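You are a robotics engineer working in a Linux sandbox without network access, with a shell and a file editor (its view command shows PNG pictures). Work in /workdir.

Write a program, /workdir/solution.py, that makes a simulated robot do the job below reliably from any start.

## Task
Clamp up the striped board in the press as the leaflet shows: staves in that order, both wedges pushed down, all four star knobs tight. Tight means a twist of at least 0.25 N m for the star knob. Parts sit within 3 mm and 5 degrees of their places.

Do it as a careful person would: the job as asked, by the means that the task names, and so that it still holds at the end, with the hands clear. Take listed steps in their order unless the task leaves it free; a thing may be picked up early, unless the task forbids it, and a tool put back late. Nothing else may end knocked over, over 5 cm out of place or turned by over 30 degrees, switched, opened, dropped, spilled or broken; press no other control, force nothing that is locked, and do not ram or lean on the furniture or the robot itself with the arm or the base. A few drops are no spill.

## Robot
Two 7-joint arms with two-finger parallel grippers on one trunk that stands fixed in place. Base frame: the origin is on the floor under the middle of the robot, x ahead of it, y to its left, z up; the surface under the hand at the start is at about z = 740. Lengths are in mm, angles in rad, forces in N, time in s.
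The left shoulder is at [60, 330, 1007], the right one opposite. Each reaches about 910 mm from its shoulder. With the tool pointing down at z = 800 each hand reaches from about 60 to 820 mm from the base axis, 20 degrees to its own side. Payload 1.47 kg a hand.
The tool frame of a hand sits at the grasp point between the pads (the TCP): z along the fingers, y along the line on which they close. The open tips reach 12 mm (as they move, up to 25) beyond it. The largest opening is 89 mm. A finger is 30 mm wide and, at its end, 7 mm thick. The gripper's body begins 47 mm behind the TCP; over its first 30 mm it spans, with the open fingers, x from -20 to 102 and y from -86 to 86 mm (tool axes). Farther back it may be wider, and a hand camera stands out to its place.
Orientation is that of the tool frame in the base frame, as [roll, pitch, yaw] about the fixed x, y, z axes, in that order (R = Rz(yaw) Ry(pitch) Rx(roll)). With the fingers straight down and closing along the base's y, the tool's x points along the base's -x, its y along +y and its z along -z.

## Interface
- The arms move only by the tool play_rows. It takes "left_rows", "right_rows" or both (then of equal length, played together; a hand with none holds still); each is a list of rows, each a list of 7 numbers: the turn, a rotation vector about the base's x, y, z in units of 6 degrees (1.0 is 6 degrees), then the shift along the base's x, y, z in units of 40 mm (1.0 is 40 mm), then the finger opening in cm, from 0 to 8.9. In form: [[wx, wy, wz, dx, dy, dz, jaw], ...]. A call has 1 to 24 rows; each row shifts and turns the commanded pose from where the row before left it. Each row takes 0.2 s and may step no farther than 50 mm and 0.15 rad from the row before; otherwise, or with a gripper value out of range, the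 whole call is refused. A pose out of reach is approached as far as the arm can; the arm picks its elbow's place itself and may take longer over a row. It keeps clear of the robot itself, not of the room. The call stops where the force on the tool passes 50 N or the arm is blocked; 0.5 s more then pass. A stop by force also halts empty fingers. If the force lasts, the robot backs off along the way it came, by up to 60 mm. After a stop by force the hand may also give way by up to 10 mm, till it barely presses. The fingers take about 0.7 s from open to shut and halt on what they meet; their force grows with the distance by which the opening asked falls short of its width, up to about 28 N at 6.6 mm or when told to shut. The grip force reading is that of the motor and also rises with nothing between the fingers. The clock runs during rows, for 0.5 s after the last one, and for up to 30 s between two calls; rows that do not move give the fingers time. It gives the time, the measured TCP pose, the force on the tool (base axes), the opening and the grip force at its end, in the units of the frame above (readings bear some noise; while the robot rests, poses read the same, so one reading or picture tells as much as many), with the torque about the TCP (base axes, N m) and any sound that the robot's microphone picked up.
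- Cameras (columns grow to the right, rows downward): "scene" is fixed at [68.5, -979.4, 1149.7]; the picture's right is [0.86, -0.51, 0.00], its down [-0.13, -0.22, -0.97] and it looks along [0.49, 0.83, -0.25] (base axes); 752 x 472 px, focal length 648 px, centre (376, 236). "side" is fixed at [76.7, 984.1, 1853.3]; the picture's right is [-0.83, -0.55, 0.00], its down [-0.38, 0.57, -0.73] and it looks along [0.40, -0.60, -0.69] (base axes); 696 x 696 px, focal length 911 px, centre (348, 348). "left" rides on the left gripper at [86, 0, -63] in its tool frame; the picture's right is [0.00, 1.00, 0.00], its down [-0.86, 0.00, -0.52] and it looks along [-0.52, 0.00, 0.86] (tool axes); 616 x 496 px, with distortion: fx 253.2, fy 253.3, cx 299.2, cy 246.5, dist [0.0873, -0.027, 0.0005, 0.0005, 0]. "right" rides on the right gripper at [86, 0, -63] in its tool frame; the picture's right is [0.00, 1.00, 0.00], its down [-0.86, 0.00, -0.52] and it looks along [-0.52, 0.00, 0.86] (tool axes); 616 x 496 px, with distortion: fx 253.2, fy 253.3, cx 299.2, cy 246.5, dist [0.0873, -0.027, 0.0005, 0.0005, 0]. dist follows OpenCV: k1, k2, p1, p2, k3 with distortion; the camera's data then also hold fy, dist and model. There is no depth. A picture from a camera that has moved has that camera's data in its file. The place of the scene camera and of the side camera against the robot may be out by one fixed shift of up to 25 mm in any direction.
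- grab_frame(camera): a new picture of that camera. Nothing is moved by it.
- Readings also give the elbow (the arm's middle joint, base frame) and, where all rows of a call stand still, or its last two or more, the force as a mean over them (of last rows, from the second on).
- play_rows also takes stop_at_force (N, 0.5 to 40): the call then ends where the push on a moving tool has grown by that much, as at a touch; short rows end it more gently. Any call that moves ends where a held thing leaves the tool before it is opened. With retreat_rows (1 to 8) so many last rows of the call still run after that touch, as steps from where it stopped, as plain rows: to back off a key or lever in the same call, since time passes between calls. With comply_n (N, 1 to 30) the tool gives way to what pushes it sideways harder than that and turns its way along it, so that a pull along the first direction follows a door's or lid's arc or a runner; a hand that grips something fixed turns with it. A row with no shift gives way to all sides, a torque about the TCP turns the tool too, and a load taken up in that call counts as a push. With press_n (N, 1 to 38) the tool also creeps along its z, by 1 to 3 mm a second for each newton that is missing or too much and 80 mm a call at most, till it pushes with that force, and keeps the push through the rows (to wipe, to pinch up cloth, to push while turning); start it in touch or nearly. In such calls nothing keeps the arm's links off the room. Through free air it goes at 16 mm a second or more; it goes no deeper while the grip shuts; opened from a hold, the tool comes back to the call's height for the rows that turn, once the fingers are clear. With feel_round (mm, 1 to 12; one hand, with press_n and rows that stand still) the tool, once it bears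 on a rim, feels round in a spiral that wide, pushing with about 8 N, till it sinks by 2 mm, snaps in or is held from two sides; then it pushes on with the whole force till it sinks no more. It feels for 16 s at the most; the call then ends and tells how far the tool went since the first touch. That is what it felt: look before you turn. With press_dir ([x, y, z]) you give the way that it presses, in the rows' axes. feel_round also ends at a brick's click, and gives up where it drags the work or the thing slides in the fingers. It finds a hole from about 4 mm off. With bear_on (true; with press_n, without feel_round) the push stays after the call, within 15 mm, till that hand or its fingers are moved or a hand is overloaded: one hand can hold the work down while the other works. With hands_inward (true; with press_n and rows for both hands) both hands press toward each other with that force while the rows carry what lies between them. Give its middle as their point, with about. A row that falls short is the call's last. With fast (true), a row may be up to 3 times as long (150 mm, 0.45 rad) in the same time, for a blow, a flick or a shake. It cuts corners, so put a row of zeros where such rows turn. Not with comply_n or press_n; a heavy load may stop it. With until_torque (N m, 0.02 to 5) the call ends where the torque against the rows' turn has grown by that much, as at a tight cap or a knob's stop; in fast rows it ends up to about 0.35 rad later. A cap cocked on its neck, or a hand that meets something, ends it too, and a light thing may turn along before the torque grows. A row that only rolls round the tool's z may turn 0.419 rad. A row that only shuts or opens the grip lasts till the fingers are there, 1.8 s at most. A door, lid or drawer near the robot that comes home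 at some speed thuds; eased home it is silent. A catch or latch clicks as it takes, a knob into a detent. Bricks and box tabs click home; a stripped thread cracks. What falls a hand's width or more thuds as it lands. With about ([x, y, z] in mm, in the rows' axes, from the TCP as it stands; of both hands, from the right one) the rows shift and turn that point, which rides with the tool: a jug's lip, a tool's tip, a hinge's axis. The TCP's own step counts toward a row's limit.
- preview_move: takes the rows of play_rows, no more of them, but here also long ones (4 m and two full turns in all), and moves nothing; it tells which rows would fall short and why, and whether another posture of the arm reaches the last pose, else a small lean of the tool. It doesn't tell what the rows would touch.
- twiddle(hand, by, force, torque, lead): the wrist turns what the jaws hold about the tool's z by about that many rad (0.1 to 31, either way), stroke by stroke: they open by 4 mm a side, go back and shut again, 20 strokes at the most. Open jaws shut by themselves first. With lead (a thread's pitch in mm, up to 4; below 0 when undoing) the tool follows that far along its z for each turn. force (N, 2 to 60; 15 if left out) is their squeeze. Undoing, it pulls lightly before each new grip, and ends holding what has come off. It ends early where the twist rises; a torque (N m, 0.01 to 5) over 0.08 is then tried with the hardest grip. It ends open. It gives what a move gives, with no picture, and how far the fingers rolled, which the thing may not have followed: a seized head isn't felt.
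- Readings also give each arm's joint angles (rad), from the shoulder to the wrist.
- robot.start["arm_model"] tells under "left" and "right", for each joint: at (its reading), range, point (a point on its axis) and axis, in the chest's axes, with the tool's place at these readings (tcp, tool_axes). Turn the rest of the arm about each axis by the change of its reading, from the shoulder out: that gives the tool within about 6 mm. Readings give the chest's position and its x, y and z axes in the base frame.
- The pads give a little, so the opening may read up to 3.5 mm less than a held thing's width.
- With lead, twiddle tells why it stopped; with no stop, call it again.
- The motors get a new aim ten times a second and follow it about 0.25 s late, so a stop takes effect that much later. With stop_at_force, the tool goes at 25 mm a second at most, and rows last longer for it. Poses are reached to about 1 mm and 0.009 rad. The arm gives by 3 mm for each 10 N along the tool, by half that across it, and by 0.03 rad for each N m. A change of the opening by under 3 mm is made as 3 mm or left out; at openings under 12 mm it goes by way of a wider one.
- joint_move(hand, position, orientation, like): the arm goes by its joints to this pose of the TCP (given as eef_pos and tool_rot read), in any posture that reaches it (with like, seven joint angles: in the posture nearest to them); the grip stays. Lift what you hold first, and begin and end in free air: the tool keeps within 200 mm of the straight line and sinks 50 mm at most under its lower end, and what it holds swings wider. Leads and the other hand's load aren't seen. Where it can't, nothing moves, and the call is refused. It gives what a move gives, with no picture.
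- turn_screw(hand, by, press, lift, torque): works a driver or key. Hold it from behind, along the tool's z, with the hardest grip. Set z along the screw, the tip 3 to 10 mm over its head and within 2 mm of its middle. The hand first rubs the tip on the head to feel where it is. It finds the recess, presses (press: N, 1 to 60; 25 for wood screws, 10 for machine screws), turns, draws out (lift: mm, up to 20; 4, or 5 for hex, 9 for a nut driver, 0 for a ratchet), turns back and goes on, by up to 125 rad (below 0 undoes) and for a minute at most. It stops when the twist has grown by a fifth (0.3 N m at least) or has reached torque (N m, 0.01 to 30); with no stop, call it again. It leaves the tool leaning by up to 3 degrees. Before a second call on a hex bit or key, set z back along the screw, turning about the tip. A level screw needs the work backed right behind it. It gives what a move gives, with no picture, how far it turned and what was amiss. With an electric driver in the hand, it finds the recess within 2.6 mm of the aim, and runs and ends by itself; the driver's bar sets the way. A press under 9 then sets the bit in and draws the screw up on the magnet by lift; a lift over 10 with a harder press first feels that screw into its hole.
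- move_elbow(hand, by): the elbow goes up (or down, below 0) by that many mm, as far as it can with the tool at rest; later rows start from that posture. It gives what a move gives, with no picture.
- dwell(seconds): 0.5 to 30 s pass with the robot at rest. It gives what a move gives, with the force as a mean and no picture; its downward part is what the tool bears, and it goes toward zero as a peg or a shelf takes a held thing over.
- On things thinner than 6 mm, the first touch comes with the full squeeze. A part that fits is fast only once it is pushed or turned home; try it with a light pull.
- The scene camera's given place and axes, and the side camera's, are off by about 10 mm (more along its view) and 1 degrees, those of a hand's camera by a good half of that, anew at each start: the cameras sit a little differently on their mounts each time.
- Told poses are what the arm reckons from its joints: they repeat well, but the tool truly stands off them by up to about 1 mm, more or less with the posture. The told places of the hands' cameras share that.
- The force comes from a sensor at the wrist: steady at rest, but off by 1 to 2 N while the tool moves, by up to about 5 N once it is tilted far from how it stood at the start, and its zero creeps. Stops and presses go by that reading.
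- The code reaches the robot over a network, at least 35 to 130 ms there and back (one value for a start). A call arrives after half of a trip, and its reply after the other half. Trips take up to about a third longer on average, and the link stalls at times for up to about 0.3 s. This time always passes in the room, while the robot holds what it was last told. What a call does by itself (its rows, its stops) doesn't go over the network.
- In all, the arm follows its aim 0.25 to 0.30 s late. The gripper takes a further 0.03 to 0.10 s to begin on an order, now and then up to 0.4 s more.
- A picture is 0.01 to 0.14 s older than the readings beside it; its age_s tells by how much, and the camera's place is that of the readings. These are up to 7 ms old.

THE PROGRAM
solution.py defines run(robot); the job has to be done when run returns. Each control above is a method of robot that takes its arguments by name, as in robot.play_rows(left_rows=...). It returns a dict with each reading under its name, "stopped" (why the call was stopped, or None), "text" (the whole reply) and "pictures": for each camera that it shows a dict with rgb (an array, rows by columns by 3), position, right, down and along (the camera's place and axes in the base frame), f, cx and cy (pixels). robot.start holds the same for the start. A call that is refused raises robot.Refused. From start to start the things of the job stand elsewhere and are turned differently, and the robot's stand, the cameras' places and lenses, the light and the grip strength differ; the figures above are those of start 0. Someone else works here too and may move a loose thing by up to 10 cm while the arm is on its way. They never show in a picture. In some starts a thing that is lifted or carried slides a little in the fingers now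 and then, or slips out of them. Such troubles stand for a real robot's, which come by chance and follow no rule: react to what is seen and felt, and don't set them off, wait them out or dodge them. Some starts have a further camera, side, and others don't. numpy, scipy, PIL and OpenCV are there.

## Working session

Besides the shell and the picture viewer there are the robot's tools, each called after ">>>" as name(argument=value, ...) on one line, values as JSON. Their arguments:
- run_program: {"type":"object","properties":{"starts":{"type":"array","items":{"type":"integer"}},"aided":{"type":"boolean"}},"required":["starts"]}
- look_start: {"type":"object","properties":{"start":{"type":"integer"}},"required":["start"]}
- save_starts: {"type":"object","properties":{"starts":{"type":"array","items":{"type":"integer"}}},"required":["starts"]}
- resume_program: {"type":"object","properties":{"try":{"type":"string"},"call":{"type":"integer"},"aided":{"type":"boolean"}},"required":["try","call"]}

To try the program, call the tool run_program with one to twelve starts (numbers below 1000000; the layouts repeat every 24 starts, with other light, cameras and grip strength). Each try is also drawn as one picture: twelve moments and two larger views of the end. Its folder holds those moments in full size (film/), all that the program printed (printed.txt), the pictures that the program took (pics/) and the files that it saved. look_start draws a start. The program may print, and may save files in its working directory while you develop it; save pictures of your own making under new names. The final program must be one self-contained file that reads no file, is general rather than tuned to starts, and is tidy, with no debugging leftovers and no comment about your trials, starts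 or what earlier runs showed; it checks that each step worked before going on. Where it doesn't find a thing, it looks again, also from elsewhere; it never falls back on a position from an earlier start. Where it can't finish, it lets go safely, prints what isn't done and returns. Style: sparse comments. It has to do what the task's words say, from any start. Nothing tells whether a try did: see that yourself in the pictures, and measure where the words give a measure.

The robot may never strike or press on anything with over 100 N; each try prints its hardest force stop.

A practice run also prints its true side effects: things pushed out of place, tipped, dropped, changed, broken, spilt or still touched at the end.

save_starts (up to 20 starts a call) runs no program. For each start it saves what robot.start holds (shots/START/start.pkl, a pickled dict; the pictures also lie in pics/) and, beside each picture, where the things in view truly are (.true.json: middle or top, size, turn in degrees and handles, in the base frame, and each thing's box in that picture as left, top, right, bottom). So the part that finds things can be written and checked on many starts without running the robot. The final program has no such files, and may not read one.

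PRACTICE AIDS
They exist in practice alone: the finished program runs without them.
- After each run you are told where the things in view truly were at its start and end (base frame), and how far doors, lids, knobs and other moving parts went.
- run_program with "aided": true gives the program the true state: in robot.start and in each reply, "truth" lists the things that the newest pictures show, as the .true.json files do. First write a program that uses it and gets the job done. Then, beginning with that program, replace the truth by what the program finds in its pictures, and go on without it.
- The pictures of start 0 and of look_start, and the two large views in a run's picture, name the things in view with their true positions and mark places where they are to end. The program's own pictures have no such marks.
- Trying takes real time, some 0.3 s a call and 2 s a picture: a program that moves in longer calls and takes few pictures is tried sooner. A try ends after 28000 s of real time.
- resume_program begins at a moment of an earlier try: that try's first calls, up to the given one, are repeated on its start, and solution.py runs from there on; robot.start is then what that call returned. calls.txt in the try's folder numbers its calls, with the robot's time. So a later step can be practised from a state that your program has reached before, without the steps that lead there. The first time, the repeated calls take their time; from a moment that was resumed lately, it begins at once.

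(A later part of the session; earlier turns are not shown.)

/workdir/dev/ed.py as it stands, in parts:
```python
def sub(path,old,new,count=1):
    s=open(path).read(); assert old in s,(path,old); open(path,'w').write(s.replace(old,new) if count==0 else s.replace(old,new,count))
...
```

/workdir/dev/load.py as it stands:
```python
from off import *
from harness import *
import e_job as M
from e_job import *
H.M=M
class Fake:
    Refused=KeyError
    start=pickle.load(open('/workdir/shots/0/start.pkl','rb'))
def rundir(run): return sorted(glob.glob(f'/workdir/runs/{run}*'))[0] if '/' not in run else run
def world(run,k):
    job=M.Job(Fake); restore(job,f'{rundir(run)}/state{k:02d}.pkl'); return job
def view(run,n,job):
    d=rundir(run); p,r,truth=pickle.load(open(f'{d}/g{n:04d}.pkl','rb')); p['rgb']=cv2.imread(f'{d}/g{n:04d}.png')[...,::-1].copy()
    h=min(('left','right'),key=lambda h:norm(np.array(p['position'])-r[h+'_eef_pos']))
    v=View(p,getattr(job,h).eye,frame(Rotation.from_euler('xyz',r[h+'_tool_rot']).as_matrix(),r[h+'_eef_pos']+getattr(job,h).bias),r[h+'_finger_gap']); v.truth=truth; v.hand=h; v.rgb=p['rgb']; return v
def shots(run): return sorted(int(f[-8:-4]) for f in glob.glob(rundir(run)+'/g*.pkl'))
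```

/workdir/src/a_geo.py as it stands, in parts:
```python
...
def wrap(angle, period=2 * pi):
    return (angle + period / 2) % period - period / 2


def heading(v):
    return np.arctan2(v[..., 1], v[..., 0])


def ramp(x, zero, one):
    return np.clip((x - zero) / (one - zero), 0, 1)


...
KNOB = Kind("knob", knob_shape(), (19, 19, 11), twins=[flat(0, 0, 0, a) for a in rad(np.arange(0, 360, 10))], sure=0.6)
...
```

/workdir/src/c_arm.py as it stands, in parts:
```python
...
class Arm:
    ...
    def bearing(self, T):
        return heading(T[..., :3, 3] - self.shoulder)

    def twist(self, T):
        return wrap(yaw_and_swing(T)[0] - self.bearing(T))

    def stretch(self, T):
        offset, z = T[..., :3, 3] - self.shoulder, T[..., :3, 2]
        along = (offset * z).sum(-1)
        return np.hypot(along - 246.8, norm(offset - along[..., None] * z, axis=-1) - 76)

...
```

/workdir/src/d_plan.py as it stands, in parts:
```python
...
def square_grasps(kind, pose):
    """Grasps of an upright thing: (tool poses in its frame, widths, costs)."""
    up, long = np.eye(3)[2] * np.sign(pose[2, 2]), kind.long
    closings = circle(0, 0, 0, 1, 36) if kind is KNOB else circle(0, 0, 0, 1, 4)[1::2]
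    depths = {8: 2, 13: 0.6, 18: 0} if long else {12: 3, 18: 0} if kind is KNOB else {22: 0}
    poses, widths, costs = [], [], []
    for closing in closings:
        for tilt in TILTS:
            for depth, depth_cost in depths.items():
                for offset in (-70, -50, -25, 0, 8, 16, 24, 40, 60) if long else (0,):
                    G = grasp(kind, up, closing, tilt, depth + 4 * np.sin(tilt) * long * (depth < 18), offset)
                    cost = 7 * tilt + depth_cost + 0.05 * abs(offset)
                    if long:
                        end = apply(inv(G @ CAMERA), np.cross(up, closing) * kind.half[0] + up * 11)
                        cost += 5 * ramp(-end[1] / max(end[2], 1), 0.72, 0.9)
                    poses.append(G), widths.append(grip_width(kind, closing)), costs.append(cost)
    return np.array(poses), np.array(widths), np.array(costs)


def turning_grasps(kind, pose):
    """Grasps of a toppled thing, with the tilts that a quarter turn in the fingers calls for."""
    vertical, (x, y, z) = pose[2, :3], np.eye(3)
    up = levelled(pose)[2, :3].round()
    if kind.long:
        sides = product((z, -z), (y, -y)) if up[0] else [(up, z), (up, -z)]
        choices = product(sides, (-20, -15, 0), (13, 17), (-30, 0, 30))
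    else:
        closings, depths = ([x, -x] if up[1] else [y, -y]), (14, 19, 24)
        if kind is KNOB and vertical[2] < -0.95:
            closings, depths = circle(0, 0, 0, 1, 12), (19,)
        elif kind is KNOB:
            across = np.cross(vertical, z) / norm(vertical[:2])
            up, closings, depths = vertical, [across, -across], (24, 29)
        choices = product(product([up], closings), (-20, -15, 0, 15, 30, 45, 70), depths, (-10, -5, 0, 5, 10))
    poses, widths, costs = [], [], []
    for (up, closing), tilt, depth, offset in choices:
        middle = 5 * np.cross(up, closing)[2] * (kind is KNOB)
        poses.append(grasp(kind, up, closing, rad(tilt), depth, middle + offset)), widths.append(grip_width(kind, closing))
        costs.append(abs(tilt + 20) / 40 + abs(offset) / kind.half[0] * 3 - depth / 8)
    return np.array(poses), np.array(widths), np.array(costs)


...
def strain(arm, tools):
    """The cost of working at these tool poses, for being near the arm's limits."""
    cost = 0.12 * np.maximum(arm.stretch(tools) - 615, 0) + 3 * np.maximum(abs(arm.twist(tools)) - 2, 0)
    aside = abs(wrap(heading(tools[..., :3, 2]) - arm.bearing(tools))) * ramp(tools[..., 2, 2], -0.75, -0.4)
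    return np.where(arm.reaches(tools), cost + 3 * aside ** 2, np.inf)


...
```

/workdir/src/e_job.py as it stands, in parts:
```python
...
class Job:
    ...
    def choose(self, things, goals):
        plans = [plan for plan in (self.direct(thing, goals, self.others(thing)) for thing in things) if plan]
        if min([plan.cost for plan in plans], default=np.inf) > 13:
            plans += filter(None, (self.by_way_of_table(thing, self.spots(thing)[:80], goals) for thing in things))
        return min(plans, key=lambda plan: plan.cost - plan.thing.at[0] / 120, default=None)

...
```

```bash
cd /workdir; cat dev/ed.py; cat > dev/e21.py <<'E'
from ed import *
sub(P,'''    cost = 0.12 * np.maximum(arm.stretch(tools) - 615, 0) + 3 * np.maximum(abs(arm.twist(tools)) - 2, 0)
    aside = abs(wrap(heading(tools[..., :3, 2]) - arm.bearing(tools))) * ramp(tools[..., 2, 2], -0.75, -0.4)
''','''    stretch, lean = arm.stretch(tools), tools[..., 2, 2]
    cost = 0.12 * np.maximum(stretch - 615, 0) + 3 * np.maximum(abs(arm.twist(tools)) - 2, 0)
    cost += 8 * ramp(lean, -0.87, -0.6) * ramp(stretch, 520, 400)  # the wrist is bent backwards, and may flip over
    aside = abs(wrap(heading(tools[..., :3, 2]) - arm.bearing(tools))) * ramp(lean, -0.75, -0.4)
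''')
E
cd dev; python e21.py; time (timeout 560 python t_plan.py $(seq 0 11) > ../tmp/plan_c.txt 2>&1 & timeout 560 python t_plan.py $(seq 12 23) > ../tmp/plan_d.txt 2>&1; wait); cd ../tmp; diff <(cat plan_a.txt plan_b.txt | sed 's/ [0-9.]*s$//') <(cat plan_c.txt plan_d.txt | sed 's/ [0-9.]*s$//') | cut -c1-130
```

```text
def sub(path,old,new,count=1):
    s=open(path).read(); assert old in s,(path,old); open(path,'w').write(s.replace(old,new) if count==0 else s.replace(old,new,count))
def between(path,a,b,new):
    s=open(path).read(); i=s.index(a); j=s.index(b,i) if b else len(s); open(path,'w').write(s[:i]+new+s[j:])
G,V,A,P,J=['/workdir/src/'+n+'.py' for n in('a_geo','b_vis','c_arm','d_plan','e_job')]
2c2,3
<    DRAG ash 5.3 [863. 462.] <892.9 462.5 773.2 y1.0 t50.0> 40 [-140.    -2.4]
---
>    DRAG ash 6.2 [863. 462.] <861.3 461.7 790.7 y9.3 t35.0> 0 [-130.3   51.3]
>    knob right True 9.6 <669.1 -294.8 791.7 y-53.0 t45.0> 58.0 
4a6
>    ash left True 9.7 <798.5 284.9 772.7 y-78.0 t40.0> 52.0 
6c8
<    wedge right False 25.5 <906.3 -245.1 786.0 y1.0 t40.0> 60.0 <430.0 60.0 76
---
>    wedge right False 26.6 <906.3 -245.1 786.0 y1.0 t40.0> 60.0 <430.0 60.0 76
11c13
<    DRAG ash 7.9 [886. 529.] <874.9 526.3 788.3 y13.5 t55.0> 0 [-185.5  -41.1]
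---
>    DRAG ash 9.8 [886. 529.] <879.5 527.4 789.9 y13.5 t45.0> 0 [-136.7  -30.3]
26c28
<    wedge right False 11.7 <835.2 -234.1 797.0 y-34.0 t35.0> 46.0 <430.0 -60.0 7
---
>    wedge right False 12.0 <835.5 -234.3 797.1 y-34.0 t30.0> 46.0 <430.0 -60.0 7
29c31
<    DRAG ash 4.4 [857. 372.] <885.4 379.1 773.9 y14.0 t45.0> 40 [-135.8  -33.9]
---
>    DRAG ash 5.1 [857. 372.] <885.4 379.1 773.9 y14.0 t45.0> 40 [-87.3 -21.8]
35c37
<    ash left False 26.4 <860.7 395.0 778.4 y-48.0 t50.0> 52.0 <340.0 0.0 751
---
>    ash left False 33.1 <860.7 395.0 778.4 y-48.0 t50.0> 52.0 <340.0 0.0 751
39c41
<    DRAG walnut 8.7 [900. 337.] <925.3 338.8 772.3 y4.0 t55.0> 40 [-139.7   -9.8]
---
>    DRAG walnut 9.8 [900. 337.] <925.3 338.8 772.3 y4.0 t55.0> 40 [-139.7   -9.8]
50c52
<    DRAG bar 4.4 [ 843.4 -494.9] <872.6 -495.9 773.9 y-2.0 t45.0> 40 [-139.9    4.9]
---
>    DRAG bar 5.4 [ 843.4 -494.9] <872.6 -495.9 773.9 y-2.0 t45.0> 40 [-89.9   3.1]
59a62
>    knob right True 9.6 <675.8 -294.0 791.7 y-50.0 t45.0> 58.0 
76c79
<    DRAG ash 6.4 [878. 474.] <871.4 472.8 789.9 y10.0 t45.0> 0 [-133.5  -42.1]
---
>    DRAG ash 7.7 [878. 474.] <876.3 473.7 790.7 y10.0 t35.0> 0 [-139.5   12.2]
79a83
>    knob right True 10.2 <655.5 -343.6 791.7 y-57.0 t45.0> 58.0 
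real	2m48.570s
user	5m2.393s
sys	0m0.213s
```

```bash
cd /workdir; cp tmp/src_bak6/d_plan.py src/d_plan.py; cat > dev/e21.py <<'E'
from ed import *
sub(P,'''    if kind is KNOB:
        total -= 0.3 * arm.twist(tools)
''','''    if kind is KNOB:
        total += 8 * ramp(tools[..., 2, 2], -0.87, -0.65) - 0.3 * arm.twist(tools)
''')
sub(J,"default=np.inf) > 13:","default=np.inf) > 9.5:")
E
cd dev; python e21.py; time (timeout 560 python t_plan.py $(seq 0 11) > ../tmp/plan_c.txt 2>&1 & timeout 560 python t_plan.py $(seq 12 23) > ../tmp/plan_d.txt 2>&1; wait); cd ../tmp; diff <(cat plan_a.txt plan_b.txt | sed 's/ [0-9.]*s$//') <(cat plan_c.txt plan_d.txt | sed 's/ [0-9.]*s$//') | cut -c1-130; grep -h arcs plan_c.txt plan_d.txt | sort | uniq -c
```

```text
2a3
>    knob right False 6.7 <673.0 -300.0 788.2 y-53.0 t0.0> 58.0 <430.0 60.0 75
15a17
>    knob right False 6.5 <690.0 -260.0 788.2 y80.0 t0.0> 58.0 <430.0 60.0 75
22a25
>    knob right False 7.2 <753.1 -179.2 789.2 y11.0 t4.0> 58.0 <430.0 60.0 75
32a36
>    knob right False 9.8 <834.8 -292.8 792.3 y-23.0 t25.0> 58.0 <430.0 60.0 75
42a47
>    knob right False 6.7 <699.0 -315.0 788.2 y49.0 t0.0> 58.0 <430.0 60.0 75
59a65
>    knob right False 6.7 <680.0 -299.0 788.2 y60.0 t0.0> 58.0 <430.0 60.0 75
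67a74
>    knob right False 6.7 <707.0 -328.0 788.2 y56.0 t0.0> 58.0 <430.0 60.0 75
73a81
>    knob right False 6.7 <652.0 -294.0 788.2 y65.0 t0.0> 58.0 <430.0 60.0 75
79a88
>    knob right False 6.7 <659.0 -349.0 788.2 y-37.0 t0.0> 58.0 <430.0 60.0 75
81a91
>    knob right False 10.5 <858.9 -267.6 792.4 y6.0 t30.0> 58.0 <430.0 60.0 75
86a97
>    knob right False 10.5 <856.0 -314.3 792.4 y12.0 t30.0> 58.0 <430.0 60.0 75
      5    arcs ['r 270 t0', 'l 120 t12', 'l 270 t0', 'l 270 t0']
      9    arcs ['r 270 t0', 'r 100 t20', 'l 270 t0', 'l 270 t0']
      7    arcs ['r 270 t0', 'r 110 t12', 'r 270 t0', 'l 270 t0']
      2    arcs ['r 270 t0', 'r 150 t12', 'r 270 t0', 'l 150 t12']
      1    arcs ['r 270 t0', 'r 70 t30', 'l 270 t0', 'l 110 t16']
real	2m58.571s
user	5m16.263s
sys	0m0.150s
```

```bash
cd /workdir; cp tmp/src_bak6/d_plan.py src/d_plan.py; cat > dev/e21.py <<'E'
from ed import *
sub(P,'''                    cost = 7 * tilt + depth_cost + 0.05 * abs(offset)
''','''                    cost = 7 * tilt + 8 * ramp(tilt, 0.55, 0.85) * (kind is KNOB) + depth_cost + 0.05 * abs(offset)
''')
E
cd dev; python e21.py; cd ..; diff -r src tmp/src_bak6 -x __pycache__; cat src/a_geo.py
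```

```text
diff -r -x __pycache__ src/d_plan.py tmp/src_bak6/d_plan.py
55c55
<                     cost = 7 * tilt + 8 * ramp(tilt, 0.55, 0.85) * (kind is KNOB) + depth_cost + 0.05 * abs(offset)
---
>                     cost = 7 * tilt + depth_cost + 0.05 * abs(offset)
diff -r -x __pycache__ src/e_job.py tmp/src_bak6/e_job.py
250c250
<         if min([plan.cost for plan in plans], default=np.inf) > 9.5:
---
>         if min([plan.cost for plan in plans], default=np.inf) > 13:
"""Clamps up the striped board in the press: staves, wedges, bars, star knobs.

Lengths are in mm, angles in rad. A pose is a 4 x 4 matrix in the base frame unless its name says otherwise.
"""
from contextlib import suppress
from functools import partial
from itertools import product

import cv2
import numpy as np
from numpy import pi, radians as rad
from numpy.linalg import inv, norm
from scipy.spatial import ConvexHull
from scipy.spatial.transform import Rotation

TABLE = 740.0
ORDER = ("walnut", "ash", "padauk", "walnut", "padauk", "ash", "walnut")  # from the fence, as on the leaflet

# Places in the press frame: origin on the table under the middle of the fence's face, x towards the fence.
BED = 18.0
SLOTS = (-42.0, 42.0)
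BAR_X, BAR_Y = -83.0, (-95.0, 95.0)
STUD_X, STUD_TOP = (15.0, -181.0), 77.0
THREAD_TOP, THREAD_SEAT, PITCH = 80.3, 72.7, 1.25  # heights of a knob's middle

SNUG, TIGHT = 0.22, 0.45  # N m
AROUND = [(0, 0)] + [(r * np.cos(a + turn), r * np.sin(a + turn))  # offsets at which a hole is tried on a stud
                     for r, turn in ((1.2, 0), (2.1, pi / 6), (2.4, 0)) for a in rad((180, 240, 0, 120, 300, 60))]


# ---------------------------------------------------------------- geometry

def rotv(w):
    return Rotation.from_rotvec(w).as_matrix()


def logv(R):
    return Rotation.from_matrix(R).as_rotvec()


def frame(R=np.eye(3), p=(0, 0, 0)):
    T = np.eye(4)
    T[:3, :3], T[:3, 3] = R, p
    return T


def flat(x, y, z, yaw=0.0):
    c, s = np.cos(yaw), np.sin(yaw)
    return np.array([[c, -s, 0, x], [s, c, 0, y], [0, 0, 1, z], [0, 0, 0, 1.0]])


def turned(*w):
    return frame(rotv(w))


def nudge(v):
    """A small move: three shifts in mm, three turns in hundredths of a radian."""
    return frame(rotv(np.asarray(v[3:6]) / 100), v[:3])


def raised(T, height):
    return flat(0, 0, height) @ T


def swung(T, pivot, angle):
    """The pose, turned about an upright axis through the pivot."""
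    return flat(*pivot, angle) @ flat(*-pivot) @ T


def levelled(T):
    """The pose, turned so that the axis nearest to upright is upright."""
    axis = np.argmax(abs(T[2, :3]))
    return frame(Rotation.align_vectors([0, 0, 1], T[:3, axis] * np.sign(T[2, axis]))[0].as_matrix() @ T[:3, :3], T[:3, 3])


def mean_on_table(poses):
    mean = np.mean(poses, 0)
    return flat(*mean[:2, 3], TABLE, heading(mean[:3, 0]))


def difference(A, B):
    """How far apart two poses are: (mm, rad)."""
    return norm(A[:3, 3] - B[:3, 3]), norm(logv(A[:3, :3] @ B[:3, :3].T))


def apply(T, X):
    return np.asarray(X) @ T[:3, :3].T + T[:3, 3]


def wrap(angle, period=2 * pi):
    return (angle + period / 2) % period - period / 2


def heading(v):
    return np.arctan2(v[..., 1], v[..., 0])


def ramp(x, zero, one):
    return np.clip((x - zero) / (one - zero), 0, 1)


def circle(x, y, z, r, n=16):
    a = np.arange(n) * 2 * pi / n
    return np.c_[x + r * np.cos(a), y + r * np.sin(a), np.full(n, z)]


class Shape:
    """Edges to fit to pictures, convex solids that hide what is behind them, and boxes for clearance."""

    def __init__(self):
        self.ends, self.normals, self.weights = np.zeros((0, 2, 3)), np.zeros((0, 2, 3)), np.zeros(0)
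        self.solids, self.corners = [], []
        self.box_poses, self.box_halves = np.zeros((0, 4, 4)), np.zeros((0, 3))

    def edges(self, a, b, n0, n1, weight):
        if weight:
            self.ends = np.r_[self.ends, np.stack([a, b], 1)]
            self.normals = np.r_[self.normals, np.stack(np.broadcast_arrays(n0, n1, a)[:2], 1)]
            self.weights = np.r_[self.weights, np.full(len(a), weight)]

    def prism(self, low, high, weights=(0.3, 1, 1), solid=True):
        """Corners run anticlockwise; the weights are those of the foot, side and top edges."""
        low, high = np.array(low, float), np.array(high, float)
        low2, high2 = np.roll(low, -1, 0), np.roll(high, -1, 0)
        sides = np.cross(low2 - low, high - low)
        sides /= norm(sides, axis=1)[:, None]
        up = np.array([0, 0, 1.0])
        self.edges(low, low2, sides, -up, weights[0])
        self.edges(low, high, sides, np.roll(sides, 1, 0), weights[1])
        self.edges(high, high2, sides, up, weights[2])
        if solid:
            self.solids.append((np.r_[sides, [-up, up]], np.r_[(sides * low).sum(1), -low[0, 2], high[0, 2]]))
            self.corners.append(np.r_[low, high])
        return self

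    def room(self, x0, x1, y0, y1, z0, z1, pose=np.eye(4)):
        low, high = np.array([x0, y0, z0], float), np.array([x1, y1, z1], float)
        self.box_poses = np.r_[self.box_poses, [pose @ frame(p=(low + high) / 2)]]
        self.box_halves = np.r_[self.box_halves, [abs(high - low) / 2]]
        return self

    def box(self, x0, x1, y0, y1, z0, z1, **options):
        y0, y1 = sorted((y0, y1))
        base = [(x0, y0), (x1, y0), (x1, y1), (x0, y1)]
        self.prism([(*p, z0) for p in base], [(*p, z1) for p in base], **options)
        return self.room(x0, x1, y0, y1, z0, z1)

    def rod(self, x, y, r, z0, z1, **options):
        self.prism(circle(x, y, z0, r), circle(x, y, z1, r), **options)
        return self.room(x - r, x + r, y - r, y + r, z0, z1)

    def mark(self, points, facing=(0, 0, 1), weight=1):
        points = np.array(points, float)
        self.edges(points, np.roll(points, -1, 0), np.array(facing, float), np.zeros(3), weight)
        return self


def press_shape():
    s = Shape().box(-208, 30, -135, 135, 0, BED).box(0, 30, -135, 135, BED, 36)
    for side, slot, stud_y in zip((-1, 1), SLOTS, BAR_Y):
        s.box(-142, 0, side * 112, side * 135, BED, 30)
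        s.box(-204, -172, slot - 13, slot + 13, BED, 38)
        for cheek in (-1, 1):
            s.box(-204, -163.6, slot + cheek * 13, slot + cheek * 20, BED, 38)
        for x, foot in zip(STUD_X, (36, 25)):
            s.rod(x, stud_y, 4, foot, STUD_TOP - 1, weights=(0, 1, 0))
        s.room(STUD_X[1] - 7, STUD_X[1] + 7, stud_y - 7, stud_y + 7, BED, 25)
        s.mark(circle(-190.3, slot, 38, 3.8)).mark(circle(15, slot, 36, 3.8)).mark(circle(-196, side * 123, BED, 4.5))
    return s


def stick_shape(length, width, holes=()):
    s = Shape().box(-length / 2, length / 2, -width / 2, width / 2, -11, 11)
    for x in holes:
        for face in (-1, 1):
            s.mark(circle(x, 0, 11 * face, 5), (0, 0, face))
    return s


def wedge_shape():
    """Its upright face looks along x."""
    foot = [(-6, -12, -25), (16, -12, -25), (16, 12, -25), (-6, 12, -25)]
    top = [(-16, -12, 25), (16, -12, 25), (16, 12, 25), (-16, 12, 25)]
    return Shape().prism(foot, top, weights=(1, 1, 1)).room(-16, 16, -12, 12, -25, 25)


def knob_shape():
    low, high = (circle(0, 0, z, 17 + 2.2 * np.cos(np.arange(48) * pi / 4), 48) for z in (-0.5, 11))
    s = Shape().prism(low, high, weights=(1, 1, 1), solid=False)
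    s.prism(circle(0, 0, -0.5, 15), circle(0, 0, 11, 15), weights=(0, 0, 0))
    s.prism(circle(0, 0, -11, 9.5), circle(0, 0, -0.5, 9.5), weights=(1, 1, 0))
    for z in (-11, 11.6):
        s.mark(circle(0, 0, z, 6.2), (0, 0, np.sign(z)), 3).mark(circle(0, 0, z, 3.5), (0, 0, np.sign(z)))
    for k in range(3):
        lobes = (np.array([-2, -1, 0, 1, 2, 22, 23, 24, 25, 26]) + 8 * k) % 48
        s.prism(low[lobes], high[lobes], weights=(0, 0, 0)).room(-19, 19, -11, 11, -11, 11, flat(0, 0, 0, k * pi / 3))
    return s


def leaflet_shape():
    """Origin under the middle of the lower edge, x away from the robot."""
    foot = [(0, -210, 0), (190, -210, 0), (190, 210, 0), (0, 210, 0)]
    ridge = [(190, -210, 265), (191, -210, 265), (191, 210, 265), (190, 210, 265)]
    s = Shape().prism(foot, ridge, weights=(0, 0, 0))
    s.mark([foot[0], foot[3], ridge[3], ridge[0]], (-0.81, 0, 0.58))
    return s.room(0, 326, -210, 210, -60, 0, turned(0, -np.arctan2(265, 190), 0))


def finger_reach(gap):
    return np.interp(gap, (0, 20, 30, 40, 60, 75, 89), (24.5, 25, 24.9, 24, 21.1, 17.3, 12.2))


def hand_shape(gap):
    """In the tool frame; the corners outline what the hand hides from its camera."""
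    s, tip, inner = Shape(), finger_reach(gap), gap / 2
    for side in (-1, 1):
        s.box(-15, 15, side * inner, side * (inner + 7), tip - 42, tip, weights=(0, 0, 0))
        s.box(-11, 11, side * (inner + 7), side * (inner + 13.5), tip - 44, tip - 11, weights=(0, 0, 0))
        link = [(0, 42), (16, 42), (34, 64), (52, 68), (52, 85), (4, 85)]
        s.corners.append(np.array([(x, side * (inner + y), tip - z) for x in (-17, 17) for y, z in link]))
        s.room(-19, 19, side * inner, side * (inner + 24), tip - 58, tip - 42)
        s.room(-19, 19, side * inner, side * (64 + gap / 4), -77, tip - 58)
    s.box(-20, 20, -45, 45, -75, -47, weights=(0, 0, 0))
    return s.room(20, 103, -28, 28, -100, -47).room(-45, 45, -64, 64, -250, -77)


def open_pads_shape():
    """The outline of the wide open pads as the hand's camera sees it."""
    s = Shape()
    for side in (-1, 1):
        a = np.array([(14.8, 52.5, -4), (-14.8, 44.7, -24), (-11, 44.7, 10), (14.8, 46, 10)]) * (1, side, 1)
        b = np.array([(14.8, 52.5, 7), (-14.8, 44.7, 6), (11, 44.7, 10), (14.8, 51, 10)]) * (1, side, 1)
        s.edges(a, b, np.array([0.7, 0, -0.7]), np.zeros(3), 1)
    return s


class Kind:
    def __init__(self, name, shape, half, twins=(np.eye(4),), sure=0.48):
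        self.name, self.shape, self.half, self.long = name, shape, np.array(half, float), half[0] > 50
        self.twins = twins  # turns that map it onto itself
        self.sure = sure  # the least merit of a fit that is believed
        self.corners = np.concatenate(shape.corners + [shape.ends.reshape(-1, 3)])
        self.rests = [self.on_table(np.eye(3)), self.on_table(rotv((0, pi / 2, 0)))]  # upright, and a quarter turn from it

    def on_table(self, R):
        return frame(R, (0, 0, TABLE - (self.corners @ R[2]).min()))

    def turns_needed(self, pose):
        """How many quarter turns in the fingers get it upright; a stick goes from its side by way of its end."""
        up = pose[2, :3]
        return (1, 2, 0)[np.argmax(abs(up))] if self.long else int(up[2] < 0.88) + int(up[2] < -0.5)

    def apart(self, A, B):
        """How far apart two of its poses are: (mm, rad)."""
        traces = np.einsum("ij,tkj,ik->t", B[:3, :3], np.array(self.twins)[:, :3, :3], A[:3, :3])
        return norm(A[:3, 3] - B[:3, 3]), np.arccos(np.clip((traces.max() - 1) / 2, -1, 1))


class Thing:
    def __init__(self, kind, pose):
        self.kind, self.pose, self.loose = kind, pose, kind not in (PRESS, LEAFLET)

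    @property
    def at(self):
        return self.pose[:3, 3]

    @property
    def toppled(self):
        return self.kind.turns_needed(self.pose)


def stick(name, length, width, holes=()):
    twins = [np.eye(4)] + [turned(*w) for w in pi * np.eye(3)]
    return Kind(name, stick_shape(length, width, holes), (length / 2, width / 2, 11), twins=twins)


STAVES = {name: stick(name, 220, width) for name, width in (("walnut", 18), ("ash", 30), ("padauk", 16))}
BAR = stick("bar", 230, 30, holes=(-98, 98))
WEDGE = Kind("wedge", wedge_shape(), (16, 12, 25))
KNOB = Kind("knob", knob_shape(), (19, 19, 11), twins=[flat(0, 0, 0, a) for a in rad(np.arange(0, 360, 10))], sure=0.6)
HOLDER = Kind("holder", Shape().box(-112.5, 112.5, -60, 60, -10, 10), (112.5, 60, 10))
PRESS = Kind("press", press_shape(), (0, 0, 0))
LEAFLET = Kind("leaflet", leaflet_shape(), (0, 0, 0))
PADS = open_pads_shape()
STOCK = {**{kind: ORDER.count(name) for name, kind in STAVES.items()}, BAR: 2, WEDGE: 2, KNOB: 4}
```

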